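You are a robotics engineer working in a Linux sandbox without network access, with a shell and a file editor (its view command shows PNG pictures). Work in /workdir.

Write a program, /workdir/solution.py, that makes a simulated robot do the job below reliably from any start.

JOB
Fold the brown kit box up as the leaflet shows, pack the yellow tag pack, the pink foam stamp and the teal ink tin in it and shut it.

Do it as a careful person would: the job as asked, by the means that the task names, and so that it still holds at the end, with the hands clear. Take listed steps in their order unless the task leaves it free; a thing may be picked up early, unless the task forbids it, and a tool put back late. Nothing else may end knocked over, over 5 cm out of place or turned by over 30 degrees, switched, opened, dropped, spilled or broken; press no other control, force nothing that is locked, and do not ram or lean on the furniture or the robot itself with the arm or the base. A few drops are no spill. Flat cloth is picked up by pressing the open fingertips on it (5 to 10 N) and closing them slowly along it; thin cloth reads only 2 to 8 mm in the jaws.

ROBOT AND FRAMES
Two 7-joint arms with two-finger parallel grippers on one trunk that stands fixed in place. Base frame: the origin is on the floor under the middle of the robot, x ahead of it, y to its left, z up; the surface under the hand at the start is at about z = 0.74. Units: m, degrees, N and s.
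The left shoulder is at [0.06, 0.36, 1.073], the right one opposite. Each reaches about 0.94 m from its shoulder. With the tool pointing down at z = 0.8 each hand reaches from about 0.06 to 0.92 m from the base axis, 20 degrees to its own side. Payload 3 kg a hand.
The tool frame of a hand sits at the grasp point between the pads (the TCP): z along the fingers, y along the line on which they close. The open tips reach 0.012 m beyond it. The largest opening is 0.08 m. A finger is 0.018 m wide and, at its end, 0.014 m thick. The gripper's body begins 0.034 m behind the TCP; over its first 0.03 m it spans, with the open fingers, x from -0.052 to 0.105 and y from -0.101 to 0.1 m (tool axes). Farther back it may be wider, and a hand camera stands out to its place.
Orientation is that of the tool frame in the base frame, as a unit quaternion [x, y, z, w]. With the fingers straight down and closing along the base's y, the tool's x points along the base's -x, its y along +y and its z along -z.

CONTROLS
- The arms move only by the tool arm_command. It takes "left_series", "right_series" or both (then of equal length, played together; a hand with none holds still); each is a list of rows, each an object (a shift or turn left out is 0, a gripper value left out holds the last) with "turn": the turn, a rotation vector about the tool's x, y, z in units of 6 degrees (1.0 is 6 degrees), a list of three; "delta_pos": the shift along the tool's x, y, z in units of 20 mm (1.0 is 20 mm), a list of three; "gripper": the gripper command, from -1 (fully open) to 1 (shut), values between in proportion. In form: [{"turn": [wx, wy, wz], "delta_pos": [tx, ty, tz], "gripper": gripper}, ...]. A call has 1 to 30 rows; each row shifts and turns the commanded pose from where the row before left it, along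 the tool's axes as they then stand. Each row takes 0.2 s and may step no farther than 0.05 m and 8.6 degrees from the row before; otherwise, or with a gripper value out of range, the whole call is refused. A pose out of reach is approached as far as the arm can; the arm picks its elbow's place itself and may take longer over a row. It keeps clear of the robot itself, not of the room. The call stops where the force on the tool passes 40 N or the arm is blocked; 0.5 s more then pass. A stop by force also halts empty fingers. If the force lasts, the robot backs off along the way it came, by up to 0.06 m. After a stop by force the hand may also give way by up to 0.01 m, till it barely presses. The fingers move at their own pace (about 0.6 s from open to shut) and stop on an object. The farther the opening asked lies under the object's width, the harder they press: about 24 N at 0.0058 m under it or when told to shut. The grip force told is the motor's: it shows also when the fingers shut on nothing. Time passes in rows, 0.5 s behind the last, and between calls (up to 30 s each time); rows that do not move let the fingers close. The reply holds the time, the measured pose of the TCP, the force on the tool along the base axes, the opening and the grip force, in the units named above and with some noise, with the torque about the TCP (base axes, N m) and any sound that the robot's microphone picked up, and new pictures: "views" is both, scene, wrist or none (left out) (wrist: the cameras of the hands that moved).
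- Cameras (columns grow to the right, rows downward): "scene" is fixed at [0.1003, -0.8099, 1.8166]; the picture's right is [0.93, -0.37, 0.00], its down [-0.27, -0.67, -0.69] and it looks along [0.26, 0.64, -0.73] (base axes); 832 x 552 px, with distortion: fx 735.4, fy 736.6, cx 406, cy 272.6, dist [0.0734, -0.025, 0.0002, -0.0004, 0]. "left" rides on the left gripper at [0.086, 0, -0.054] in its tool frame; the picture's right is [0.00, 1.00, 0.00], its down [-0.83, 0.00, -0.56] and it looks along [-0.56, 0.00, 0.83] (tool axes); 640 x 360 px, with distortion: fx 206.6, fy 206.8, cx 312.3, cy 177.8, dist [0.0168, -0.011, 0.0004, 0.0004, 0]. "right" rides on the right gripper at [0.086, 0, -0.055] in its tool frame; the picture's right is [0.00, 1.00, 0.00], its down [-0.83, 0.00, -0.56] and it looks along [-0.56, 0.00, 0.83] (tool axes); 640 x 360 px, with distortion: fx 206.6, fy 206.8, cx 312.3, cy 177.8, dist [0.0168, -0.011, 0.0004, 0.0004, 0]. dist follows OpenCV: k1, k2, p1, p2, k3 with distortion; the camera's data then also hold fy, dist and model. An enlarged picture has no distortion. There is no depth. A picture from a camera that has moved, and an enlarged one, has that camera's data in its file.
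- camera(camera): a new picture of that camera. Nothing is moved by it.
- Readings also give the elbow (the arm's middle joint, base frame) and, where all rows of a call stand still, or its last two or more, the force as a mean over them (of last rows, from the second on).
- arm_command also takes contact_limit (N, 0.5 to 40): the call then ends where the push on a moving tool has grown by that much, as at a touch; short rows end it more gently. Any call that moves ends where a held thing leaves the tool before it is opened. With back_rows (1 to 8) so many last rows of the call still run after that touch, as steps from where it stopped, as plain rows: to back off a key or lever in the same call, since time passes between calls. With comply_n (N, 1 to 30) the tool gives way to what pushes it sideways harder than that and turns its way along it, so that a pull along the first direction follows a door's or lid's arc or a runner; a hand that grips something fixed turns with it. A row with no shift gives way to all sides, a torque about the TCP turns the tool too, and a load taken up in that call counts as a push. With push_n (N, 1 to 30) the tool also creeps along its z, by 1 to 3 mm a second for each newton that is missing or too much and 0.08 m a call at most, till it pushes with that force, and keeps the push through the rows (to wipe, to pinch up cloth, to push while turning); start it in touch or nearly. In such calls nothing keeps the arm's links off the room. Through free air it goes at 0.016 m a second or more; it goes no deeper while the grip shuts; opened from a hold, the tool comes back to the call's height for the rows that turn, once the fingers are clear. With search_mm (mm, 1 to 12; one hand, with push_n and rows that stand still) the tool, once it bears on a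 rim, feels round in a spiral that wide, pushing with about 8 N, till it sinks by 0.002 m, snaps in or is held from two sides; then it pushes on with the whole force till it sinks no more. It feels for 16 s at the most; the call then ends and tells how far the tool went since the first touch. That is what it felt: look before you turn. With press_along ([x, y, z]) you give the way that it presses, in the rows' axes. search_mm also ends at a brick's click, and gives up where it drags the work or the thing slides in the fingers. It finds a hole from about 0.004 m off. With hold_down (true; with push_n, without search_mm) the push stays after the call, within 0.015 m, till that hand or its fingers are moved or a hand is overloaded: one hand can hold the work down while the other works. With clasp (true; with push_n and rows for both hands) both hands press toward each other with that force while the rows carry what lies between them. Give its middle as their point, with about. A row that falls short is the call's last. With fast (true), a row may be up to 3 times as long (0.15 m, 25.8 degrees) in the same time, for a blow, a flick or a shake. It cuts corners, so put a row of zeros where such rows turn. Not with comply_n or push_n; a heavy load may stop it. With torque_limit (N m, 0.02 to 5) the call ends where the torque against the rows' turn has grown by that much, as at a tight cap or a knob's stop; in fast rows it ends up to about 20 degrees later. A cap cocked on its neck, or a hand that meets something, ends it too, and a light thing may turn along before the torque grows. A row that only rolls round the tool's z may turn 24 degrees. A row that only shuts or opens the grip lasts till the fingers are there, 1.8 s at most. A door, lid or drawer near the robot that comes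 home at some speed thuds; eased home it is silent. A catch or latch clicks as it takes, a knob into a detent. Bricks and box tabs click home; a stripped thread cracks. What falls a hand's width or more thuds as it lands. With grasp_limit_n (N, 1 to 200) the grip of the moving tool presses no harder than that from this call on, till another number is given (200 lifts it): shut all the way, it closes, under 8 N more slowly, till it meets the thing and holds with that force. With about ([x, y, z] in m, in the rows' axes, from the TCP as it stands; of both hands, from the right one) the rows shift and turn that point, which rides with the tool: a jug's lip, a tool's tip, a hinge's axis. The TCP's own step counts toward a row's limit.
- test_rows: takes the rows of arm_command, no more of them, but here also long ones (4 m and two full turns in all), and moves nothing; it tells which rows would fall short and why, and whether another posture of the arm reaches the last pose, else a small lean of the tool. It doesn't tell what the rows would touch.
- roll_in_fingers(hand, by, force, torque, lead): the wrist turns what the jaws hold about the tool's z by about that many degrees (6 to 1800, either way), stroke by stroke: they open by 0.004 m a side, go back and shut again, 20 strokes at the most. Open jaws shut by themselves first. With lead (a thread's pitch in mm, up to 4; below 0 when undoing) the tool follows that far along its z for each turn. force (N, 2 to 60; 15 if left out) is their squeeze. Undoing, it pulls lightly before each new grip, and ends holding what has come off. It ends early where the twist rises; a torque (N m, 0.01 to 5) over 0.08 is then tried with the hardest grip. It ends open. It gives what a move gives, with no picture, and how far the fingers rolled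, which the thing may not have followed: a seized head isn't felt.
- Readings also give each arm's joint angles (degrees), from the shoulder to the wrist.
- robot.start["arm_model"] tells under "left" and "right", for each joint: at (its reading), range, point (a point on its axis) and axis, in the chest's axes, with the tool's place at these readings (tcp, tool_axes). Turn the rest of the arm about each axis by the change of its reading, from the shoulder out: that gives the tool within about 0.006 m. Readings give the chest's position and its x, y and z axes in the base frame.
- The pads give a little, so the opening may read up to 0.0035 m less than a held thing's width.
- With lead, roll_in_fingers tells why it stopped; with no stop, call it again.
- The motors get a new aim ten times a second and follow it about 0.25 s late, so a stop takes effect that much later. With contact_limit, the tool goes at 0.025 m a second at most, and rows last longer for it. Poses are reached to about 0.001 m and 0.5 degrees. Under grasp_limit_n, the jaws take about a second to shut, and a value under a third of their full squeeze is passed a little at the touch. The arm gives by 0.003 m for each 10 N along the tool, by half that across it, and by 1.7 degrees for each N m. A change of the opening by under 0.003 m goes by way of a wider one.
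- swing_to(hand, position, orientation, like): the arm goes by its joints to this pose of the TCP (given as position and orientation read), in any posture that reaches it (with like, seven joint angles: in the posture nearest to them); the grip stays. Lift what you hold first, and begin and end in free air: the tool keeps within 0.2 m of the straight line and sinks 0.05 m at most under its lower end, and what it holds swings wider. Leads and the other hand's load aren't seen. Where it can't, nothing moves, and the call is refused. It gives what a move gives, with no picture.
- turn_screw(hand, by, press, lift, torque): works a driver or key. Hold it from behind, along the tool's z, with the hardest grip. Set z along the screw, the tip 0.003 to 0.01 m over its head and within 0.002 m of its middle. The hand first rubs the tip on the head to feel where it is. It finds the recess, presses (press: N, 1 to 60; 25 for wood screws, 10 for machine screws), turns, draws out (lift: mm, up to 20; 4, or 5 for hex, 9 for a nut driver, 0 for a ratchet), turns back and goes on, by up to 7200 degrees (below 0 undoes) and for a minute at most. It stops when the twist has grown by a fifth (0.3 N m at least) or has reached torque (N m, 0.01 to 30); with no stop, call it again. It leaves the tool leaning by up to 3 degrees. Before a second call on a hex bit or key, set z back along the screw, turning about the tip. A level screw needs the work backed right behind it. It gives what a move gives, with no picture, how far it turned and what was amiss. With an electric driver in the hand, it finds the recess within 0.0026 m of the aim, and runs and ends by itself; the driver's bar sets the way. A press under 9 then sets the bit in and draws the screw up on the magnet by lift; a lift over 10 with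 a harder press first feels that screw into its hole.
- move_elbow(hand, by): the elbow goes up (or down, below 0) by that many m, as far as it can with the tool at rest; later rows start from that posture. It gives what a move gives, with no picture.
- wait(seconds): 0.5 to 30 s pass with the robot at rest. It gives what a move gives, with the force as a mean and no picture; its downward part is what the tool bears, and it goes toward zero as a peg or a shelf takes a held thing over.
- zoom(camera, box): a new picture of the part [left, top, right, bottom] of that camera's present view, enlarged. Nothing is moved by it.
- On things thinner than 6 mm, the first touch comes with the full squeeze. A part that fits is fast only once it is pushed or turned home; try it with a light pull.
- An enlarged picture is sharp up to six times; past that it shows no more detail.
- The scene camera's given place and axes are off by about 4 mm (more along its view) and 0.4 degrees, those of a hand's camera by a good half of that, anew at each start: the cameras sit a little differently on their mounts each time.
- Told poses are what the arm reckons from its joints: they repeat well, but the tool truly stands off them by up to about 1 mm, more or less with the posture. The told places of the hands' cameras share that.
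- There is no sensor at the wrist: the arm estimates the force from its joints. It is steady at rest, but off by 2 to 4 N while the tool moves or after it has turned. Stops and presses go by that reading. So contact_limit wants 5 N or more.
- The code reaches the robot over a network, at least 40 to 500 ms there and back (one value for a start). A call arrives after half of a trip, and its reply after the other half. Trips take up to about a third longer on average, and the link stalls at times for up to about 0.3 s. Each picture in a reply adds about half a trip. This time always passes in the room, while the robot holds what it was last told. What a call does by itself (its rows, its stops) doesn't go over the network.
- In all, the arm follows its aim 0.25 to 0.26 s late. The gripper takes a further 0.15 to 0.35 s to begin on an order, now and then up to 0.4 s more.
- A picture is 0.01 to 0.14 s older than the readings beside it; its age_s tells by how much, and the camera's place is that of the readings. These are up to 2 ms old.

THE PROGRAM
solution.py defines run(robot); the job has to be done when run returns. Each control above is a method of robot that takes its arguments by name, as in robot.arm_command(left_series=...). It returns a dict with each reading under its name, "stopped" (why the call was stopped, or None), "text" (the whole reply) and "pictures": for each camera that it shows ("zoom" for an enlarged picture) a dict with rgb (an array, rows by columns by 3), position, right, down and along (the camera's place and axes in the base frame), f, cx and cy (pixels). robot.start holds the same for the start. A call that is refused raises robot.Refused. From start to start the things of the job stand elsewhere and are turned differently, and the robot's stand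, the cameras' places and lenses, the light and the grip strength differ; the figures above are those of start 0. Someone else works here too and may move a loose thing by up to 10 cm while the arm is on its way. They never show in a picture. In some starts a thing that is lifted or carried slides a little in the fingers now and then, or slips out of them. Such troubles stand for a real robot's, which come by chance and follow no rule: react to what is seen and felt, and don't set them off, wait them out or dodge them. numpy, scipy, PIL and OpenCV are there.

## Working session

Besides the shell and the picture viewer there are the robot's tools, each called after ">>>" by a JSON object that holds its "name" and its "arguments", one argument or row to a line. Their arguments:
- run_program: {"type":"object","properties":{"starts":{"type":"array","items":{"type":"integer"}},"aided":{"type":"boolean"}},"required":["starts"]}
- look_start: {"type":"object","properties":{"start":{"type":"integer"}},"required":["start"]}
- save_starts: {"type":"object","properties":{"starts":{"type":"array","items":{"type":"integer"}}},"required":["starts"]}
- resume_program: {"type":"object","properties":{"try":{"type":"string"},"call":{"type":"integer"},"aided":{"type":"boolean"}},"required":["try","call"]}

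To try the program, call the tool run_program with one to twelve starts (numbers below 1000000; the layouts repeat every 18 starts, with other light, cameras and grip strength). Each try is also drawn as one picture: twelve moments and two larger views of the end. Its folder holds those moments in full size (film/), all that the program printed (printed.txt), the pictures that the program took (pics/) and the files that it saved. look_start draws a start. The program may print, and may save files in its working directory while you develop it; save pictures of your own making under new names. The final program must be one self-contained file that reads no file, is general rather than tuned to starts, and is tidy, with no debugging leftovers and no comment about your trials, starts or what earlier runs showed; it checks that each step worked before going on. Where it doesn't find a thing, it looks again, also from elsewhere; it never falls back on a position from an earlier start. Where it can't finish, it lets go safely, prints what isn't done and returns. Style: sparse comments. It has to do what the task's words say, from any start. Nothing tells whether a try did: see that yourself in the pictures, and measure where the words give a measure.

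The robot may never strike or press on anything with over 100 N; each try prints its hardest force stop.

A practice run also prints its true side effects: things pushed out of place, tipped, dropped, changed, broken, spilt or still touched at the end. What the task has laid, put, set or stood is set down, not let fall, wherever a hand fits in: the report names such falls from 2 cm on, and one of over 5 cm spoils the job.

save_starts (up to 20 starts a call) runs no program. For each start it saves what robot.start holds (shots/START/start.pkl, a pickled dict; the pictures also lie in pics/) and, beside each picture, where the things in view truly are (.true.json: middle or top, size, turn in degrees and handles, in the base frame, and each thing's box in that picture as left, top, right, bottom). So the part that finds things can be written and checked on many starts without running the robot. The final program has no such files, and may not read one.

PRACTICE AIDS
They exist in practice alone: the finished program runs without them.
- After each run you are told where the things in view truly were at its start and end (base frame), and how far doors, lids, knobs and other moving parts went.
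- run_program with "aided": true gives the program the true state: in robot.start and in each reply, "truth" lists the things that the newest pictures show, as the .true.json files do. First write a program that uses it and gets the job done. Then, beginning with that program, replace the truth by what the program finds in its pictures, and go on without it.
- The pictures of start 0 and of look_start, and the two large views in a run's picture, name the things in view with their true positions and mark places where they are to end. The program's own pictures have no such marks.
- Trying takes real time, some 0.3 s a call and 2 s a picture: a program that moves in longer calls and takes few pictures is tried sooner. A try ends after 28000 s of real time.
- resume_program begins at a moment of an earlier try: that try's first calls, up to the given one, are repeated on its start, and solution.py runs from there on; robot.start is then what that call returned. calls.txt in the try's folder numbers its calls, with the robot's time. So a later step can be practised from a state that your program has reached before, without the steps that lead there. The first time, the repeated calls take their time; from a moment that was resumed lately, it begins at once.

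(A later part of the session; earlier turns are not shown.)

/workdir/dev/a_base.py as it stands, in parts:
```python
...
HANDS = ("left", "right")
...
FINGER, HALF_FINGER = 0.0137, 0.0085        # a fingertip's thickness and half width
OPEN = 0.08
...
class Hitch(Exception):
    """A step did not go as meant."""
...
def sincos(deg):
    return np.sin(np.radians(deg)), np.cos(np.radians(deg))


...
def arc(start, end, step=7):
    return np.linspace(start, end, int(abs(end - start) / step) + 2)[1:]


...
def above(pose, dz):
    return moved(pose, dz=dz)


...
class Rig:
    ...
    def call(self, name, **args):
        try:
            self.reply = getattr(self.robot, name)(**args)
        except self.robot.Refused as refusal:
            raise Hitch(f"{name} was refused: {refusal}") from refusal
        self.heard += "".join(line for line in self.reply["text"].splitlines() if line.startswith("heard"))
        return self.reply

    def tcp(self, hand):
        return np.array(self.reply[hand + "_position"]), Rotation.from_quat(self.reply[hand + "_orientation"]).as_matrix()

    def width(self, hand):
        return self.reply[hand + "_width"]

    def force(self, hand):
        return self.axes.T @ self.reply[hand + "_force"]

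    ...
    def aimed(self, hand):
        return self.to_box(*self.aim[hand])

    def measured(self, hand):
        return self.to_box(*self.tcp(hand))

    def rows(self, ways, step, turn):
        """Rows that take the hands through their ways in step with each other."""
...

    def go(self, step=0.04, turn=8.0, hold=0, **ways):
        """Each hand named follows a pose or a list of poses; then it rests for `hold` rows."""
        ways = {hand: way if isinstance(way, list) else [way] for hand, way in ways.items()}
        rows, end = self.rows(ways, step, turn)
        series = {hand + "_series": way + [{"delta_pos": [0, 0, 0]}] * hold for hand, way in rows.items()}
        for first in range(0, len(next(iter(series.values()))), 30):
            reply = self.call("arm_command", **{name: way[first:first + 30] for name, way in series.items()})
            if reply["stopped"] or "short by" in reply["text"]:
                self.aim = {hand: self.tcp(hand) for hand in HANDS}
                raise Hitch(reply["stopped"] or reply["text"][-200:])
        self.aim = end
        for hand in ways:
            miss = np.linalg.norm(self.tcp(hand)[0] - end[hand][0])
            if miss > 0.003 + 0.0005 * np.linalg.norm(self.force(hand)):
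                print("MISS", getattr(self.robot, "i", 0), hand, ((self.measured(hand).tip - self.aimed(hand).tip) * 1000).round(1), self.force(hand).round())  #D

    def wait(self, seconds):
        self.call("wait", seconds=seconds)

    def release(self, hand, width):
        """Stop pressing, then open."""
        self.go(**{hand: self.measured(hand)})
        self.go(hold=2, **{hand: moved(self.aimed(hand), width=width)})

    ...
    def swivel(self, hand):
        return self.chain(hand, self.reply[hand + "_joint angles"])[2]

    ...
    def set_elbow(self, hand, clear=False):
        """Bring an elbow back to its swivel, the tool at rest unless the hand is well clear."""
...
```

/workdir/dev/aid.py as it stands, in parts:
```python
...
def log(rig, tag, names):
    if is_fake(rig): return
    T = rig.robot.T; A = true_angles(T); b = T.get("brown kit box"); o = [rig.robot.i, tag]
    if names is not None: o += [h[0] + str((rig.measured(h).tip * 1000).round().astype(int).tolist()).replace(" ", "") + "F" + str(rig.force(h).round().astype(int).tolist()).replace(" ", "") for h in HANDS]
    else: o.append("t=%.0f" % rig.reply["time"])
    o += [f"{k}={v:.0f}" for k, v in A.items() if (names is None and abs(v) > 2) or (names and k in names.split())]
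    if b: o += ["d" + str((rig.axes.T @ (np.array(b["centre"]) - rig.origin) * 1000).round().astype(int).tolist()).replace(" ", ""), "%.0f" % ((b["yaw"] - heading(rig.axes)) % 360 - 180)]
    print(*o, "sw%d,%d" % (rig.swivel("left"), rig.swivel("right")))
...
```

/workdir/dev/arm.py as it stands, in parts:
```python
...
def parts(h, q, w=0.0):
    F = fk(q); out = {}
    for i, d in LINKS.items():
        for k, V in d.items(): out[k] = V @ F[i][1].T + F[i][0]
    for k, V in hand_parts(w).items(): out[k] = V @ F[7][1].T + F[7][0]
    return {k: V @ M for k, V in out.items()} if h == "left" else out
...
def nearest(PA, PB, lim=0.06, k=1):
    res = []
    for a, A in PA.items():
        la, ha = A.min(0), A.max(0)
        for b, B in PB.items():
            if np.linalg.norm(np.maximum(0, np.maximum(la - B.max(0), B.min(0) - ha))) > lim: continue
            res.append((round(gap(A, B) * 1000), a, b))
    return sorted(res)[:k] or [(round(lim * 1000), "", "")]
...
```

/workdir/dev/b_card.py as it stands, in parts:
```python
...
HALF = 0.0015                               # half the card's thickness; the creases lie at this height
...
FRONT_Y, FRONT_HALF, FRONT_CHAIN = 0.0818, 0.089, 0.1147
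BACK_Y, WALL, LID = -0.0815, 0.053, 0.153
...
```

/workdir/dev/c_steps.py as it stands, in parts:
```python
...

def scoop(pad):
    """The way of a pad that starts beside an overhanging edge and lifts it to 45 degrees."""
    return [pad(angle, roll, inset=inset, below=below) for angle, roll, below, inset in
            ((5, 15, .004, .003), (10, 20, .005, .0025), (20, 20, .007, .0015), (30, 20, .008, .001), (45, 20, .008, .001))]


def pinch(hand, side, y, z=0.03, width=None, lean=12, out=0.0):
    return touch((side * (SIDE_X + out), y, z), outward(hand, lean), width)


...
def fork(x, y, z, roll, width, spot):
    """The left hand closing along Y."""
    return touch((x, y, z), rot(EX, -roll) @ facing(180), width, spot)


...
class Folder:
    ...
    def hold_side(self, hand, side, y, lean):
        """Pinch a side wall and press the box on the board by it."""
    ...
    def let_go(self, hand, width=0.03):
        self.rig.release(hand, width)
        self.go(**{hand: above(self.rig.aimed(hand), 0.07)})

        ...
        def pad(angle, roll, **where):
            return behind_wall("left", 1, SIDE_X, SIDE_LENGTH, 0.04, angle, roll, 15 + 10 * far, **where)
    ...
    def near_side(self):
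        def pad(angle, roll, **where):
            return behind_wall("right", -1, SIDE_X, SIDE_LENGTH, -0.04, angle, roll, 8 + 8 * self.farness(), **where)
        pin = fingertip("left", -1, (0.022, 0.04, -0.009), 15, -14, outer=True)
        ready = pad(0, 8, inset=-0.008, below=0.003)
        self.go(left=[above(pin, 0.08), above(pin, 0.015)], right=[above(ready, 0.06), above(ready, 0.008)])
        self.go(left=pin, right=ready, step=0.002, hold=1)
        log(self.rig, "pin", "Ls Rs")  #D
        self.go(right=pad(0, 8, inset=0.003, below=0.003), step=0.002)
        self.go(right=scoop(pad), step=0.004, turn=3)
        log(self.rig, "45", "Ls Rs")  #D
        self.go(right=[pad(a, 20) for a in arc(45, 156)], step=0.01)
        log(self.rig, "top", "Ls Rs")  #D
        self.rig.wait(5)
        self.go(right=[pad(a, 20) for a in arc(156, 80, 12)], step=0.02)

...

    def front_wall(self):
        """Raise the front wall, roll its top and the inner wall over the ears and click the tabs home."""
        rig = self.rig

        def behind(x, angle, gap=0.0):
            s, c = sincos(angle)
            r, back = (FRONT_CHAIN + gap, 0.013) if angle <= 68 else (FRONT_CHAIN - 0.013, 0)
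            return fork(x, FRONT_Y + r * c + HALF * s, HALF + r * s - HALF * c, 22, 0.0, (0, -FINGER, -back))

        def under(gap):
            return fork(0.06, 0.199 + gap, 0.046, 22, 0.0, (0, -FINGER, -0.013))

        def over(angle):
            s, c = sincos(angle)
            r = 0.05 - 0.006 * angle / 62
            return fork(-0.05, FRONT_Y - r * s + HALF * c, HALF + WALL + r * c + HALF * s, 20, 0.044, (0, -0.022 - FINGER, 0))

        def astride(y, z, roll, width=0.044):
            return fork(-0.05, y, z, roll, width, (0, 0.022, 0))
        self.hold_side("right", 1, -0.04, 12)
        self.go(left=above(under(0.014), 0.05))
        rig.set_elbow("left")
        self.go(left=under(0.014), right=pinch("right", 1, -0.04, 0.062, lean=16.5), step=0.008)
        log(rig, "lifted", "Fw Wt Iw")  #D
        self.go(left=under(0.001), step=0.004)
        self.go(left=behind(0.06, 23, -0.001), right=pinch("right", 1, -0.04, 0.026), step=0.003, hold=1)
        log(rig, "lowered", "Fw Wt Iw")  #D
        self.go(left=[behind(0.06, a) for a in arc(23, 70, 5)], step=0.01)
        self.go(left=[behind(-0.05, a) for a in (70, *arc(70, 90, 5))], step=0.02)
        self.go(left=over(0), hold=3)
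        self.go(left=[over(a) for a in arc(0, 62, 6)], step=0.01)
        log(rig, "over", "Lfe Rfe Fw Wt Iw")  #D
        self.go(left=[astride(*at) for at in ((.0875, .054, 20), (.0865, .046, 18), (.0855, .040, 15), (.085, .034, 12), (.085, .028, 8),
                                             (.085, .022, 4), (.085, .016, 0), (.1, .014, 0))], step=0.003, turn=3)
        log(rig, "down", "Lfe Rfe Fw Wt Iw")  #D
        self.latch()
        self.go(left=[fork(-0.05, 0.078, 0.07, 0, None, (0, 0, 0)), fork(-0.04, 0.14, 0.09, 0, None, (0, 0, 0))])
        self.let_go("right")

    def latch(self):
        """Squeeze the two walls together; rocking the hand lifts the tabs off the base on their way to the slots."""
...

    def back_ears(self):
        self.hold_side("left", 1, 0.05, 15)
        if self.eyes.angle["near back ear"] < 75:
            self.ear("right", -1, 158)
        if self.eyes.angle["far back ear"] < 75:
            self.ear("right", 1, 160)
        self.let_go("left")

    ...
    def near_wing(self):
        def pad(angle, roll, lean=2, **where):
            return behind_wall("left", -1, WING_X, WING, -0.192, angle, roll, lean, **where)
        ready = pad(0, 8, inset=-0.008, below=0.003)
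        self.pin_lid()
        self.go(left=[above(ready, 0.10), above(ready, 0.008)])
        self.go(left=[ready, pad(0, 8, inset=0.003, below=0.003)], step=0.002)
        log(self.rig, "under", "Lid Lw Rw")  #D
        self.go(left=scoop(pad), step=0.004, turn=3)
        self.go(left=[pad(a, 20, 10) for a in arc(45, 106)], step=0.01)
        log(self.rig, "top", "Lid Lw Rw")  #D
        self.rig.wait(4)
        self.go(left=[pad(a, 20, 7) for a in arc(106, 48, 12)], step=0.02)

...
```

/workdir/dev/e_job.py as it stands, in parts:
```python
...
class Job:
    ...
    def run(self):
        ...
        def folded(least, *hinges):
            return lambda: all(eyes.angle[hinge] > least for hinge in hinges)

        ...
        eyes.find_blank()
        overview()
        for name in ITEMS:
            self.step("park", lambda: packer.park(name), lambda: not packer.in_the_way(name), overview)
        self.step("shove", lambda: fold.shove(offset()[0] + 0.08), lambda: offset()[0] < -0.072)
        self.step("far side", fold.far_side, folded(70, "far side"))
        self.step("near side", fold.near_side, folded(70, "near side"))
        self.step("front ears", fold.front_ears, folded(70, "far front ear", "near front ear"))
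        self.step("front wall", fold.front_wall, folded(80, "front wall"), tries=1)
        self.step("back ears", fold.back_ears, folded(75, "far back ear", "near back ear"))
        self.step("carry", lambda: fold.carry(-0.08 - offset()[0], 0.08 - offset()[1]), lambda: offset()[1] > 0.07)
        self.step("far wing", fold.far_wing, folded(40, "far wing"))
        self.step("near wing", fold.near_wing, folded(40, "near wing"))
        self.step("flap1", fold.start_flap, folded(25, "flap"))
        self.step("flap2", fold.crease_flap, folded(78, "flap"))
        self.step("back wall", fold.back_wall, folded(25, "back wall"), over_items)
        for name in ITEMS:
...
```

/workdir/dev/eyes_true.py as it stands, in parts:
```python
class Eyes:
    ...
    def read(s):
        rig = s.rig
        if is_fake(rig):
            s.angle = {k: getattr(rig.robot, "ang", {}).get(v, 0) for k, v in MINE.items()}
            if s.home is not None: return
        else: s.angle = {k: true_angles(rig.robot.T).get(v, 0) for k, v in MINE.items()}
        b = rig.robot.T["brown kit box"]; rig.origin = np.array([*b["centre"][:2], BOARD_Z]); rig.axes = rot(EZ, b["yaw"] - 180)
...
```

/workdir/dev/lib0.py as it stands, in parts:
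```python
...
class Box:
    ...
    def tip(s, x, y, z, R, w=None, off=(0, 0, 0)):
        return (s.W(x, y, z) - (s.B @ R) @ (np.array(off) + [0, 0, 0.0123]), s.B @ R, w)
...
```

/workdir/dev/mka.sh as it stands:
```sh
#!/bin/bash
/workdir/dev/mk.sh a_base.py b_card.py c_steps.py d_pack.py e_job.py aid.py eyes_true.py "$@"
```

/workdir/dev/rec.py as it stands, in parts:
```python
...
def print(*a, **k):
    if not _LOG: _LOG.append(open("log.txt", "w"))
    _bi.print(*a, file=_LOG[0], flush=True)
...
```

```bash
cd /workdir; sed -n 283,322p runs/048_start11/solution.py | cut -c1-260; sed -n 50,62p runs/048_start11/log.txt | cut -c1-250
```

```text
def carry(g, b, h, dx, dy):
    p, R = g.cmd[h]; d = b.B @ [dx, dy, 0]
    r = g.go(**{h: [(p + [0, 0, 0.004], R), (p + d + [0, 0, 0.004], R)]}, step=0.015); b.c = b.c + d
    return r
def let_go(g, h, w=0.03, dz=0.065):
    p, R = g.cmd[h]
    g.go(**{h: (p, R, w)}, hold=1); g.go(**{h: (p + [0, 0, dz], R)})
XW, LW, WTOP = 0.0874, 0.0453, 102
def wings(g, b):
    N = ["Bw", "Lid", "Lw", "Rw"]
    far = np.clip((b.c[0] - 0.46) / 0.18, 0, 1)
    YP, LP, LL, RO, TW = -0.26, 18, 6, 20 - 4 * far, 30
    b.stage("farw")
    see = finger(b, "left", -1, -0.130, -0.198, -0.008, LL, -6.2, outer=True, twist=TW)
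    pre = pad(b, "right", 1, XW, LW, YP, 16, RO - 5, LP, d=-0.010, below=0.009)
    g.go(left=up(see, 0.08), right=up(pre, 0.08)); g.level()
    g.go(left=up(see, 0.016), right=up(pre, 0.008))
    r = g.goo(left=see, right=pre, step=0.002, hold=1); b.log("seesaw", r, N)
    r = g.goo(right=pad(b, "right", 1, XW, LW, YP, 16, RO - 5, LP, d=0.003, below=0.009), step=0.003)
    pin = finger(b, "left", -1, -0.130, -0.198, -0.004, LL, 2, outer=True, twist=TW)
    r = g.goo(left=pin, step=0.002, turn=1.5, hold=1); b.log("hold", r, N)
    r = g.goo(right=[pad(b, "right", 1, XW, LW, YP, t, RO, LP, d=0.003) for t in arc(16, 45)], step=0.004, turn=3); b.log("45", r, N)
    r = g.goo(right=[pad(b, "right", 1, XW, LW, YP, t, RO, LP) for t in arc(45, WTOP)], step=0.01); b.log("top", r, N); r = g.note(g.robot.wait(seconds=4)); b.log("top", r, N)
    r = g.goo(right=[pad(b, "right", 1, XW, LW, YP, t, RO, LP) for t in arc(WTOP, 48, 12)], step=0.02); b.log("back", r, N)
def nearw(g, b):
    N = ["Bw", "Lid", "Lw", "Rw"]; LP = 22
    b.update(); b.stage("nearw", Lw=57)
    pin = finger(b, "right", -1, 0.0, -0.283, -0.010, LP, -8, outer=True, twist=-15)
    r = g.go(right=[up(g.cmd["right"], 0.025), up(pin, 0.06), up(pin, 0.03)]); g.elbow("right", 33); g.go(right=up(pin, 0.015))
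    r = g.goo(right=pin, step=0.002, hold=1); b.log("pin", r, N)
    YP = -0.192; LP = 10
    pre = pad(b, "left", -1, XW, LW, YP, 0, 8, 2, d=-0.008, below=0.003)
    r = g.go(left=[up(g.cmd["left"], 0.025), up(pre, 0.025), up(pre, 0.008)])
    r = g.goo(left=[pre, pad(b, "left", -1, XW, LW, YP, 0, 8, 2, d=0.003, below=0.003)], step=0.002)
    r = g.goo(left=[pad(b, "left", -1, XW, LW, YP, t, k, 2, d=d, below=bl) for t, k, bl, d in ((5, 15, .004, .003), (10, 20, .005, .0025), (20, 20, .007, .0015), (30, 20, .008, .001), (45, 20, .008, .001))], step=0.004, turn=3); b.log("45", r, N)
    r = g.goo(left=[pad(b, "left", -1, XW, LW, YP, t, 20, LP) for t in arc(45, WTOP + 4)], step=0.01); b.log("top", r, N); r = g.note(g.robot.wait(seconds=4)); b.log("top", r, N)
    r = g.goo(left=[pad(b, "left", -1, XW, LW, YP, 75, 20, 7), b.tip(-XW, YP, 0.018, nat("left", 7), 0.06)], step=0.02); b.log("back", r, N)

YL, LF = -0.2875, 0.0475
def push_pose(b, X, YH, zh, L, th, lean=25, gap=0.0, deep=0.009, inset=0.011):
back l[ -79.3 -179.7    4.5] F[-4. -1. 17.] r[  76.9 -249.8   41.2] F[-1.  1. -1.] Bw=-0 Lid=0 Lw=54 Rw=0 [ 3. -3.  2.] -175.0 0 sw -1 5
== farw t=226 Ls=86 Rs=80 Lfe=82 Rfe=86 Fw=42 Wt=56 Iw=51 Lbe=91 Rbe=89 Bw=-0 Lid=0 Lw=54 Rw=0 Fl=0 box=[0.514, -0.027, 0.748] yaw=-175.0 tilt=0
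elbow right 12 26 2.2 None [-1.  -0.   0.6]
pin l[ -78.3 -177.6    4.6] F[-1. -1. 17.] r[  52.3 -288.3   10.6] F[-3.  2. 23.] Bw=-0 Lid=0 Lw=54 Rw=0 [ 1. -0.  1.] -175.0 0 sw 0 26
45 l[ -81.7 -196.2   36.4] F[-4.  2. -1.] r[  53.8 -288.5   10.5] F[ 1.  2. 24.] Bw=-0 Lid=-0 Lw=54 Rw=37 [ 6. -1.  2.] -176.0 0 sw -9 26
top l[ -42.1 -195.4   49.7] F[-2. -1.  5.] r[  54.2 -288.5   10.6] F[ 2.  2. 23.] Bw=-0 Lid=-0 Lw=54 Rw=97 [8. 0. 1.] -176.0 0 sw -7 26
top l[ -41.7 -195.    49.7] F[-3. -0.  4.] r[  54.2 -288.4   10.6] F[ 2.  2. 22.] Bw=-0 Lid=-0 Lw=54 Rw=97 [9. 0. 1.] -176.0 0 sw -7 26
back l[ -86.9 -188.3   16.7] F[ 4. -1.  2.] r[  54.2 -288.4   10.6] F[ 2. -0. 23.] Bw=-0 Lid=-0 Lw=54 Rw=55 [9. 0. 1.] -176.0 0 sw 6 26
== nearw t=252 Ls=86 Rs=80 Lfe=82 Rfe=86 Fw=42 Wt=56 Iw=51 Lbe=91 Rbe=89 Bw=-0 Lid=-0 Lw=54 Rw=55 Fl=2 box=[0.523, -0.026, 0.747] yaw=-176.0 tilt=0
loose l[ -88.1 -196.5    5. ] F[ 1. -2.  2.] r[  50.  -287.8   10.6] F[ 1.  0. 24.] Bw=-0 Lid=-0 Lw=54 Rw=90 Fl=2 [-1.  0.  2.] -176.0 0 sw 7 26
lift l[ -86.7 -195.8   27.8] F[3. 1. 1.] r[ -53.3 -355.9   12. ] F[1. 0. 0.] Bw=-0 Lid=-0 Lw=54 Rw=83 Fl=1 [-8.  4. 13.] -174.0 7 sw 6 33
[0.548, -0.331, 0.759]
under l[ -86.7 -195.8   27.8] F[2. 0. 1.] r[ -53.8 -339.6    6.1] F[ 0.  1. -1.] Bw=-0 Lid=-0 Lw=54 Rw=83 Fl=1 [-8.  4. 13.] -174.0 7 sw 6 33
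```

```bash
cd /workdir/dev; cat > recs.py <<'EOF'
import pickle, cv2, numpy as np
from scipy.spatial.transform import Rotation as Rot
def load(run):
    out = []
    with open(f'/workdir/runs/{run}/rec.pkl', 'rb') as f:
        while True:
            try: out.append(pickle.load(f))
            except EOFError: return out
def unpack(r):
    r = dict(r); r["pictures"] = {k: {**p, "rgb": cv2.imdecode(p["rgb"], 1)} for k, p in (r.get("pictures") or {}).items()}; return r
def aims(E):
    """commanded poses after each call"""
    H = ('left', 'right'); P = {h: (np.array(E[0][2][h + '_position']), Rot.from_quat(E[0][2][h + '_orientation']).as_matrix()) for h in H}; out = []
    for name, kw, r, tag in E:
        if name == 'arm_command' and 'refused' not in r:
            for h in H:
                for row in kw.get(h + '_series') or []:
                    p, R = P[h]; P[h] = (p + R @ np.array(row.get('delta_pos', [0, 0, 0])) * .02, R @ Rot.from_rotvec(np.radians(np.array(row.get('turn', [0, 0, 0])) * 6)).as_matrix())
            if r['stopped'] or 'short by' in r['text']: P = {h: (np.array(r[h + '_position']), Rot.from_quat(r[h + '_orientation']).as_matrix()) for h in H}
        out.append(dict(P))
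    return out
EOF
cat > t.py <<'EOF'
import sys; from recs import *; from arm import *; from fake import swivel
for run in sys.argv[1:]:
    E = load(run); A = aims(E)
    for i, (name, kw, r, tag) in enumerate(E):
        if 'left_position' not in r: continue
        P = {h: parts(h, r[h + '_joint angles'], r[h + '_width']) for h in ('left', 'right')}
        arms = lambda d: {k: v for k, v in d.items() if k[0] == 'l'}; hand = lambda d: {k: v for k, v in d.items() if k[0] != 'l'}
        g = min(nearest(arms(P['left']), P['right'])[0], nearest(hand(P['left']), arms(P['right']))[0]); gh = nearest(hand(P['left']), hand(P['right']))[0]
        miss = {h: (np.array(r[h + '_position']) - A[i][h][0]) * 1000 for h in P}
        if g[0] < 34 and name == 'arm_command': print(run[4:], i, tag, *g, '|', *gh, '|', *[f"{h[0]}{miss[h].round().astype(int)} F{np.round(r[h + '_force']).astype(int)}" for h in P], round(swivel(r['left_joint angles'])), round(swivel(r['right_joint angles'])))
EOF
python3 t.py 050_start11 050_start2 050_start7 | sed 's/  */ /g; s/\[ /[/g' | head -50
```

```text
start11 30 near side 31 l7 body | 18 body block | l[1 0 9] F[4 1 17] r[-3 0 5] F[-8 -3 17] 11 27
start2 19 far side 32 body l7 | 15 block body | l[4 0 7] F[2 2 15] r[-1 0 8] F[-5 1 26] 23 26
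start2 29 near side 31 l7 body | 16 body block | l[1 1 9] F[0 3 19] r[-4 1 5] F[-6 3 22] 6 22
start7 19 far side 32 body l7 | 16 block body | l[4 0 8] F[3 0 15] r[-1 1 9] F[-3 5 26] 16 35
start7 25 near side 26 l5b l7 | 39 body body | l[1 1 -1] F[-3 0 -1] r[0 0 -1] F[1 4 2] 10 31
start7 26 near side 27 l5b l7 | 37 body body | l[1 1 9] F[-6 2 24] r[0 0 0] F[-1 6 1] 11 32
start7 27 near side 24 l5b l7 | 36 body body | l[1 1 9] F[-5 2 24] r[-2 1 -1] F[-4 6 2] 11 32
start7 28 near side 22 l5b l7 | 45 body f-1 | l[2 1 10] F[-2 2 23] r[-4 0 0] F[-8 5 3] 10 26
start7 29 near side 10 l5b l7 | 17 body block | l[2 1 10] F[-2 3 24] r[-3 1 6] F[-7 3 19] 10 27
start7 31 near side 11 l5b l7 | 38 body block | l[2 1 9] F[-2 3 23] r[0 0 0] F[0 7 1] 10 25
start7 32 near side> 18 l5b l7 | 26 body block | l[1 1 -2] F[-1 1 -3] r[1 0 -1] F[0 6 2] 10 20
```

```bash
cd /workdir/dev; cat > t.py <<'EOF'
import sys; from recs import *; from arm import *; from fake import swivel
run = sys.argv[1]; E = load(run); A = aims(E)
for i in map(int, sys.argv[2:]):
    name, kw, r, tag = E[i]
    P = {h: parts(h, r[h + '_joint angles'], r[h + '_width']) for h in ('left', 'right')}
    g = nearest(P['left'], P['right'], k=2)
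    miss = {h: (np.array(r[h + '_position']) - A[i][h][0]) * 1000 for h in P}
    dr = {h: Rot.from_matrix(Rot.from_quat(r[h + '_orientation']).as_matrix() @ A[i][h][1].T).as_rotvec(degrees=True) for h in P}
    print(i, tag, g, *[f"{h[0]}{miss[h].round(1)} {dr[h].round(1)} F{np.round(r[h + '_force']).astype(int)}" for h in P], r['left_joint angles'], [l for l in r['text'].splitlines() if not l.startswith(('left', 'right', 'time', 'chest'))])
EOF
python3 t.py 050_start11 129 130 131 132 133 142 143 154 155 156| sed 's/  */ /g; s/\[ /[/g'
```

```text
129 near wing [(60, '', '')] l[-0.8 1.7 0.6] [-0.1 0.2 -0.1] F[1 0 2] r[0.3 0.2 10. ] [0.3 1.4 0.1] F[-1 -2 25] [15.1, 5.7, 17.3, 137.5, 1.5, 35.3, -51.9] []
130 near wing [(33, 'body', 'body'), (44, 'block', 'body')] l[-1.5 1. 1.3] [0. 0.1 -0.1] F[4 0 0] r[0.4 0.4 10. ] [0.3 1.4 0.1] F[0 -2 25] [49.8, 49.2, 10.5, 93.0, -24.6, 35.3, -9.1] []
131 near wing [(30, 'body', 'body'), (34, 'block', 'body')] l[-2.4 1.7 0.3] [0.1 0.2 -0.1] F[4 -1 2] r[0.4 0.6 10. ] [0.4 1.4 0.1] F[0 -2 24] [49.2, 50.9, 10.3, 91.4, -24.6, 35.1, -10.0] []
132 near wing [(34, 'block', 'body'), (42, 'body', 'body')] l[-2.5 1.7 0.8] [0.2 0.1 -0.1] F[2 -1 0] r[0.3 0.9 9.9] [0.4 1.4 0.1] F[0 -1 24] [57.9, 45.6, 1.0, 95.3, -33.8, 32.8, 0.7] []
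133 near wing [(33, 'block', 'body'), (51, 'body', 'body')] l[-2.3 1.8 0.5] [-0. 0.1 -0. ] F[1 -1 1] r[0.4 1. 9.9] [0.4 1.4 0.1] F[0 -1 24] [52.8, 45.1, 1.5, 97.4, -34.9, 22.1, -2.2] []
142 near wing [(34, 'body', 'body'), (45, 'block', 'body')] l[-2.7 1.7 0.6] [-0.1 -0. -0.3] F[2 0 2] r[0.4 -0.1 9.9] [0.3 1.5 -0. ] F[-1 -1 24] [51.0, 48.7, 9.0, 93.9, -23.3, 34.1, -9.9] []
143 near wing [(31, 'body', 'body'), (35, 'block', 'body')] l[-2.8 2.3 0.4] [-0.1 -0. -0.3] F[2 0 0] r[0.4 0.1 9.9] [0.3 1.5 -0. ] F[-1 -1 24] [50.3, 50.3, 8.9, 92.2, -23.2, 34.1, -10.9] []
154 near wing [(34, 'body', 'body'), (44, 'block', 'body')] l[-3.3 0.8 1.2] [-0.1 -0.2 -0.1] F[2 0 0] r[-0.4 -0.3 10. ] [0.3 1.4 0.1] F[-2 -2 23] [52.3, 48.6, 7.6, 93.9, -21.7, 34.0, -10.4] []
155 near wing [(32, 'body', 'body'), (35, 'block', 'body')] l[-3.5 1.9 -0.4] [-0. -0.1 -0.1] F[0 -1 1] r[-0.4 -0.2 10. ] [0.3 1.4 0.1] F[-1 -1 22] [51.6, 50.3, 7.5, 92.3, -21.7, 33.8, -11.3] []
156 near wing [(36, 'block', 'body'), (43, 'body', 'body')] l[-3.5 2. 0.6] [-0.1 0.1 -0.4] F[3 0 1] r[-0.4 -0. 10. ] [0.3 1.5 -0. ] F[-1 0 22] [60.5, 45.3, -1.9, 96.2, -30.8, 31.3, -1.1] []
```

```bash
cd /workdir/dev; cat > t.py <<'EOF'
import sys; from recs import *
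run = sys.argv[1]; E = load(run); A = aims(E); last = {}
for i, (name, kw, r, tag) in enumerate(E):
    if 'left_position' not in r: continue
    o = ''
    for h in ('left', 'right'):
        miss = (np.array(r[h + '_position']) - A[i][h][0]) * 1000; dr = Rot.from_matrix(Rot.from_quat(r[h + '_orientation']).as_matrix() @ A[i][h][1].T).as_rotvec(degrees=True)
        if r[h + '_position'][2] > .83 and (h + '_series' in kw or kw.get('hand') == h): o += f" {h[0]}{miss.round(1)}{dr.round(1)}"
    if o: print(i, name[:4], o.replace('0.', '.').replace('[ ', '['))
EOF
python3 t.py 050_start11 | sed 's/  */ /g; s/\[ /[/g' | awk 'NR%2==0 || /swin|move/' | head -70
```

```text
2 arm_ l[-.3 -.5 -.2][-.2 . -.2] r[-.2 .4 .3][. .2 -.1]
3 swin r[-.2 . .3][. .1 -. ]
4 arm_ l[-.3 -.6 -.2][-.2 . -.3] r[-.3 .1 .1][-.1 . .1]
9 arm_ l[-. -.1 . ][. -. -.2] r[.4 -. -.3][.3 -. .2]
11 arm_ l[-.4 -.3 -.3][-. . -.1] r[-.3 . -.4][-.1 -.1 .2]
12 move l[-.3 -.1 -.3][-. .1 . ]
13 move r[-. .3 -.4][-.1 -.1 .1]
23 arm_ l[-.7 .4 .2][.1 . -.2] r[.1 -.4 -.5][-. -. .1]
25 arm_ l[-.1 .6 .2][-.2 -.1 . ] r[-.1 -. -.5][-.3 -.1 . ]
34 arm_ l[-1. . -.6][-.2 -. .1] r[.1 .2 -.7][.2 -.1 -. ]
36 arm_ r[.2 .4 -1. ][-.1 .2 .2]
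37 move r[.2 -.1 -.9][-. -. .1]
44 arm_ l[-.8 1.5 -1.1][. .1 -.1]
51 arm_ r[-.2 .3 -1. ][-. .2 -.1]
53 arm_ l[-.8 .6 .4][.1 .2 .1] r[-.2 .3 -1.2][-.2 -.2 .2]
54 move r[.6 .3 -1.2][-.2 -.2 .2]
55 arm_ l[-1. .4 .3][.2 .1 .1] r[.6 .4 -1.1][-.2 -.2 .2]
57 move r[. 1. -1.][-.1 -.1 .2]
62 move l[-1.3 .3 .3][-.1 . -.1]
67 arm_ l[-.9 .8 .7][.1 -. . ]
76 arm_ l[-1.1 .8 .6][. -. -.5]
80 arm_ l[-1. .1 .4][.1 . -.3] r[.3 .2 -1.5][. . -.1]
82 move r[.9 -.1 -.8][.1 -. .1]
84 arm_ l[-.6 .7 .3][-. .4 -.1]
95 arm_ r[-.4 -.1 .1][-.2 -. .1]
99 arm_ l[-.6 .3 .1][-. .2 .1] r[-.3 -.7 -.5][-.2 -. -. ]
101 arm_ l[-.5 .5 .9][-. .1 -.1] r[.1 -.2 -.3][. .1 .1]
109 arm_ l[-.4 .8 -.1][.2 . . ]
111 arm_ l[-.3 .9 .6][-.1 -.1 -.1] r[. .9 -.3][-.1 -. .1]
113 arm_ l[-1.1 1.1 1.3][.1 .2 -.2] r[-.3 .4 -.2][-.1 -. .3]
114 move r[.1 .3 .3][-. -.1 .2]
123 arm_ l[-1. 1.5 .7][. . -.1] r[-.8 -.2 .4][-.1 .1 .1]
125 swin r[-. -.2 -.5][. .1 .2]
136 arm_ l[-2. 1.6 .7][-.1 . -.1] r[-.7 -.3 .1][. . -.1]
138 arm_ l[-1.2 1.2 .5][-.1 .1 -.3] r[-.2 -.3 .1][.1 -.1 -.1]
149 arm_ l[-1.3 2. .5][-.2 -. -.3] r[-.9 -.3 1.6][-.1 .2 . ]
160 arm_ l[-3.4 1.8 -.1][-. .1 -.2] r[-.9 -.6 .2][-. .1 -.1]
162 arm_ l[-2. 1. .8][-.1 -.4 -.4] r[-.7 -.5 1.2][-.2 -.1 -.2]
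```

```bash
cd /workdir/dev; python3 - <<'EOF'
import re
s = open('a_base.py').read()
s = s.replace('''        try:
            self.reply = getattr(self.robot, name)(**args)
        except self.robot.Refused as refusal:
            raise Hitch(f"{name} was refused: {refusal}") from refusal
        self.heard += "".join(line for line in self.reply["text"].splitlines() if line.startswith("heard"))
        return self.reply
''', '''        try:
            reply = getattr(self.robot, name)(**args)
        except self.robot.Refused as refusal:
            raise Hitch(f"{name} was refused: {refusal}") from refusal
        self.reply = {**self.reply, **reply}
        self.heard += "".join(line for line in reply["text"].splitlines() if line.startswith("heard"))
        return reply
''')
s = s.replace('''    def go(self, step=0.04, turn=8.0, hold=0, **ways):
        """Each hand named follows a pose or a list of poses; then it rests for `hold` rows."""
        ways = {hand: way if isinstance(way, list) else [way] for hand, way in ways.items()}
''', '''    def go(self, left=None, right=None, step=0.04, turn=8.0, hold=0, **options):
        """Each hand follows its pose or list of poses; then it rests for `hold` rows."""
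        ways = {hand: way if isinstance(way, list) else [way] for hand, way in zip(HANDS, (left, right)) if way is not None}
''')
s = s.replace('''**{name: way[first:first + 30] for name, way in series.items()})''', '''**{name: way[first:first + 30] for name, way in series.items()}, **options)''')
s = s.replace('''        for hand in ways:
            miss = np.linalg.norm(self.tcp(hand)[0] - end[hand][0])
            if miss > 0.003 + 0.0005 * np.linalg.norm(self.force(hand)):
                print("MISS", getattr(self.robot, "i", 0), hand, ((self.measured(hand).tip - self.aimed(hand).tip) * 1000).round(1), self.force(hand).round())  #D
''', '''        for hand in ways:
            if np.linalg.norm(self.tcp(hand)[0] - end[hand][0]) > 0.0025 + 0.0005 * np.linalg.norm(self.force(hand)):  #D
                print("MISS", getattr(self.robot, "i", 0), hand, ((self.measured(hand).tip - self.aimed(hand).tip) * 1000).round(1), self.force(hand).round())  #D
            self.settle(hand)

    def settle(self, hand):
        """Rows are relative, so in free air the reckoned aim is drawn toward the reading."""
        (p, R), (p2, R2) = self.aim[hand], self.tcp(hand)
        if self.measured(hand).tip[2] > 0.07 and np.linalg.norm(p2 - p) < 0.004 and self.width(hand) > 0.02:
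            self.aim[hand] = (p + p2) / 2, Rotation.from_matrix([R, R2]).mean().as_matrix()
''')
open('a_base.py', 'w').write(s)

s = open('c_steps.py').read()
s = s.replace('''def scoop(pad):
    """The way of a pad that starts beside an overhanging edge and lifts it to 45 degrees."""
    return [pad(angle, roll, inset=inset, below=below) for angle, roll, below, inset in
            ((5, 15, .004, .003), (10, 20, .005, .0025), (20, 20, .007, .0015), (30, 20, .008, .001), (45, 20, .008, .001))]
''', '''def scoop(pad):
    """The way of a pad that presses on an overhanging edge and lifts it to 45 degrees."""
    return [pad(angle, roll, inset=inset, below=below) for angle, roll, below, inset in
            ((0, 8, .003, .005), (5, 15, .004, .005), (10, 20, .005, .004), (20, 20, .007, .003), (30, 20, .008, .002), (45, 20, .008, .002))]
''')
s = s.replace('''        self.go(right=pad(0, 8, inset=0.003, below=0.003), step=0.002)
        self.go(right=scoop(pad), step=0.004, turn=3)
''', '''        self.go(right=scoop(pad), step=0.003, turn=3)
''')
s = s.replace('''        self.go(left=[ready, pad(0, 8, inset=0.003, below=0.003)], step=0.002)
        log(self.rig, "under", "Lid Lw Rw")  #D
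        self.go(left=scoop(pad), step=0.004, turn=3)
''', '''        self.go(left=[ready] + scoop(pad), step=0.003, turn=3)
        log(self.rig, "45", "Lid Lw Rw")  #D
''')
a = s.index('    def front_wall(self):'); b = s.index('    def back_ears(self):')
s = s[:a] + '''    def front_wall(self):
        """Raise the front wall, roll its top and the inner wall over the ears and click the tabs home."""
        angle = self.eyes.angle

        def astride(y, z, roll, width=0.044):
            return fork(-0.05, y, z, roll, width, (0, 0.022, 0))
        self.hold_side("right", 1, -0.04, 12)
        if angle["wall top"] + angle["inner wall"] < 60:
            self.roll_over(angle["front wall"] + (angle["wall top"] + angle["inner wall"]) / 2)
        else:
            self.right_curl(angle["front wall"])
        log(self.rig, "over", "Lfe Rfe Fw Wt Iw")  #D
        self.go(left=[astride(*at) for at in ((.0865, .046, 18), (.0855, .040, 15), (.085, .034, 12), (.085, .028, 8),
                                             (.085, .022, 4), (.085, .016, 0), (.1, .014, 0))], step=0.003, turn=3)
        log(self.rig, "down", "Lfe Rfe Fw Wt Iw")  #D
        self.latch()
        self.rig.release("left", 0.024)
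        self.go(left=[fork(-0.05, 0.078, 0.07, 0, None, (0, 0, 0)), fork(-0.04, 0.14, 0.09, 0, None, (0, 0, 0))])
        self.let_go("right")

    def roll_over(self, start):
        """Stand the straight strip of front wall and inner wall up and bend it over the ears."""
        def behind(x, angle, gap=0.0):
            s, c = sincos(angle)
            r, back = (FRONT_CHAIN + gap, 0.013) if angle <= 68 else (FRONT_CHAIN - 0.013, 0)
            return fork(x, FRONT_Y + r * c + HALF * s, HALF + r * s - HALF * c, 22, 0.0, (0, -FINGER, -back))

        def under(gap):
            return fork(0.06, 0.199 + gap, 0.046, 22, 0.0, (0, -FINGER, -0.013))

        def over(angle):
            s, c = sincos(angle)
            r = 0.05 - 0.006 * angle / 62
            return fork(-0.05, FRONT_Y - r * s + HALF * c, HALF + WALL + r * c + HALF * s, 20, 0.044, (0, -0.022 - FINGER, 0))
        self.go(left=above(under(0.018), 0.08))
        self.rig.set_elbow("left")
        if start < 25:
            self.go(left=under(0.016), right=pinch("right", 1, -0.04, 0.068, lean=19), step=0.01)
            log(self.rig, "lifted", "Fw Wt Iw")  #D
            self.go(left=under(-0.002), step=0.004)
            self.go(left=behind(0.06, 23, -0.002), right=pinch("right", 1, -0.04, 0.026), step=0.004, hold=1)
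            log(self.rig, "lowered", "Fw Wt Iw")  #D
        else:
            self.go(left=[under(0.016), behind(0.06, 23, -0.002)], step=0.02)
        self.go(left=[behind(0.06, a) for a in arc(23, 70, 5)], step=0.01)
        self.go(left=[behind(-0.05, a) for a in (70, *arc(70, 90, 5))], step=0.02)
        self.go(left=over(0), hold=3)
        self.go(left=[over(a) for a in arc(0, 62, 6)] + [fork(-0.05, 0.0875, 0.054, 20, 0.044, (0, 0.022, 0))], step=0.008)

    def right_curl(self, start):
        """Stand up a front wall whose inner wall is already bent over."""
        def behind(angle, gap=0.0, width=OPEN):
            s, c = sincos(angle)
            r = WALL + 0.002 + gap
            return fork(-0.05, FRONT_Y + r * c + 0.003 * s, HALF + r * s, 20, width, (0, width / 2, -0.009))
        start = min(start, 65)
        self.go(left=[above(behind(start, 0.015), 0.06), behind(start, 0.015)])
        self.go(left=[behind(a) for a in (start, *arc(start, 90))], step=0.006)
        self.go(left=[behind(90, width=width) for width in arc(OPEN, 0.044, 0.004)], hold=2)

    def latch(self):
        """Squeeze the two walls together and press on their top; rocking lifts the tabs on their way over the base."""
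        rig = self.rig

        def squeeze(roll, z=0.0135, width=0.0):
            return fork(-0.05, 0.0782, z, roll, width, (0, 0, 0))
        rig.heard = ""
        for _ in range(3):
            self.go(left=squeeze(-2), hold=5, grasp_limit_n=200)
            log(rig, "squeeze %s %s" % (rig.width("left"), rig.heard), "Fw Wt Iw")  #D
            if rig.width("left") < 0.005:
                raise Hitch("the front wall is not between the fingers")
            for _ in range(5):
                if rig.width("left") > 0.0105:
                    self.go(left=[squeeze(6)] * 3 + [squeeze(-1)], turn=2, hold=1)
                    log(rig, "rock %s %s" % (rig.width("left"), rig.heard), "Fw Wt Iw")  #D
            self.go(left=squeeze(0), hold=3, grasp_limit_n=7)
            self.go(left=squeeze(0, 0.001), step=0.002, hold=4)
            log(rig, "palm %s %s" % (rig.width("left"), rig.heard), "Fw Wt Iw")  #D
            self.go(left=squeeze(0, 0.008), hold=3, grasp_limit_n=200)
            log(rig, "firm %s %s" % (rig.width("left"), rig.heard), "Fw Wt Iw")  #D
            if "click" in rig.heard:
                return
            self.go(left=squeeze(0, width=0.02), hold=3)

''' + s[b:]
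open('c_steps.py', 'w').write(s)
s = open('e_job.py').read()
s = s.replace('folded(80, "front wall"), tries=1)', 'folded(80, "front wall"))')
open('e_job.py', 'w').write(s)
EOF
./mka.sh && time python3 fake.py 0 2 7 11 14 16
```

```text
start       Jl=12:q4@0 sir=-1@14
shove       swr=47@11 leaf=0:rblock@0
shove>      swr=54@7
far side    swl=30@14 sir=16@2 arm=32:body-l7@0 hand=16:block-body@0 zl=16:cam@16 zr=21:cam@16
far side>   swl=29@14
near side   sir=10@2 arm=2:l5b-block@16 hand=17:body-block@0 boxl=0:body-Ls@0 zl=20:body@7 zr=23:body@16
near side>  Jr=9:q4@2 sir=-4@0 arm=14:l5b-l7@7 hand=27:body-block@0
front ears  Jl=9:q4@7 swr=46@16 arm=27:l5b-l5b@16 hand=16:block-block@0 boxl=12:body-Rs@0 boxr=11:body-Ls@0
front wall  swr=48@16 arm=46:body-l5b@14 hand=13:body-body@0 boxl=0:body-Rfe@0 boxr=11:body-Ls@0
front wall> hand=14:body-body@0
back ears   Jr=1:q4@2 swr=52@16 sir=11@7 arm=32:l5b-l6@7 hand=23:block-block@0 boxl=8:body-Wt@0 boxr=9:body-Rs@0
back ears>  swr=48@14 sir=21@0
carry       boxl=8:body-Wt@0
far wing    swr=52@0 arm=49:l7-body@16 boxl=14:cam-Rs@0 zr=26:body@2
far wing>   sir=13@11
near wing   sil=-15@7 arm=25:block-l5b@11 boxl=7:cam-Rs@0 zl=25:body@11 zr=9:cam@0
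near wing>  sil=-11@7 arm=44:l6-l5b@11
flap1       swr=48@14 arm=34:block-l5b@11 hand=24:block-body@0 boxl=0:cam-Rbe@0 zr=9:cam@14
flap1>      Jr=7:q4@0 swr=50@2
flap2       Jr=9:q4@0 swr=53@11 sir=6@7 boxl=8:body-Wt@0 boxr=14:body-Fl@0 zr=17:cam@0
flap2>      errr=67@7 Jl=12:q4@7 Jr=0:q6@7 swr=53@11 sir=-7@7
back wall   Jr=3:q4@0 swr=52@11 arm=0:l5b-block@0 boxl=6:body-Rs@0 boxr=10:body-Fl@0 zr=13:cam@2
back wall>  Jl=12:q4@7 Jr=5:q4@0 swr=51@11 wall=35:l4@2
pack        Jl=7:q4@2 sil=-14@7 wall=10:l4@2 leaf=5:lbody@2 boxl=0:body-Ls@0
pack>       wall=-39:l4@2
shut        swr=70@7 wall=35:l4@2 zr=27:cam@14
shut1       Jl=0:q4@7 sil=-23@7 swr=69@16 boxl=8:block-Fl@0
shut2       Jl=6:q4@7 sil=-20@7 swr=70@16 boxl=7:body-Fl@0
shut3       Jl=4:q4@7 q4r=44@16 sil=-17@11 swr=70@16 boxl=0:body-Fl@0 boxr=0:block-Fl@0
rel         errr=81@14 Jl=0:q4@7 Jr=0:q2@14 q4r=20@14 sil=-18@11 swr=58@16 sir=-135@14 boxl=7:body-Fl@0
ramp        errl=10@7 Jl=1:q4@7 Jr=1:q2@14 q4r=25@14 swl=23@2 sil=-17@7 swr=52@14 sir=-62@14 wall=-5:l4@2
tuck        swl=25@2 swr=50@14 wall=-10:l4@2 arm=44:l5b-l5b@11 hand=21:block-body@0 boxl=8:block-Lid@0
home        swr=50@14 wall=-10:l4@2
shut>       swr=50@14 sir=21@16 wall=-9:l4@2
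time 499
real	0m26.505s
user	0m51.792s
sys	0m0.161s
```

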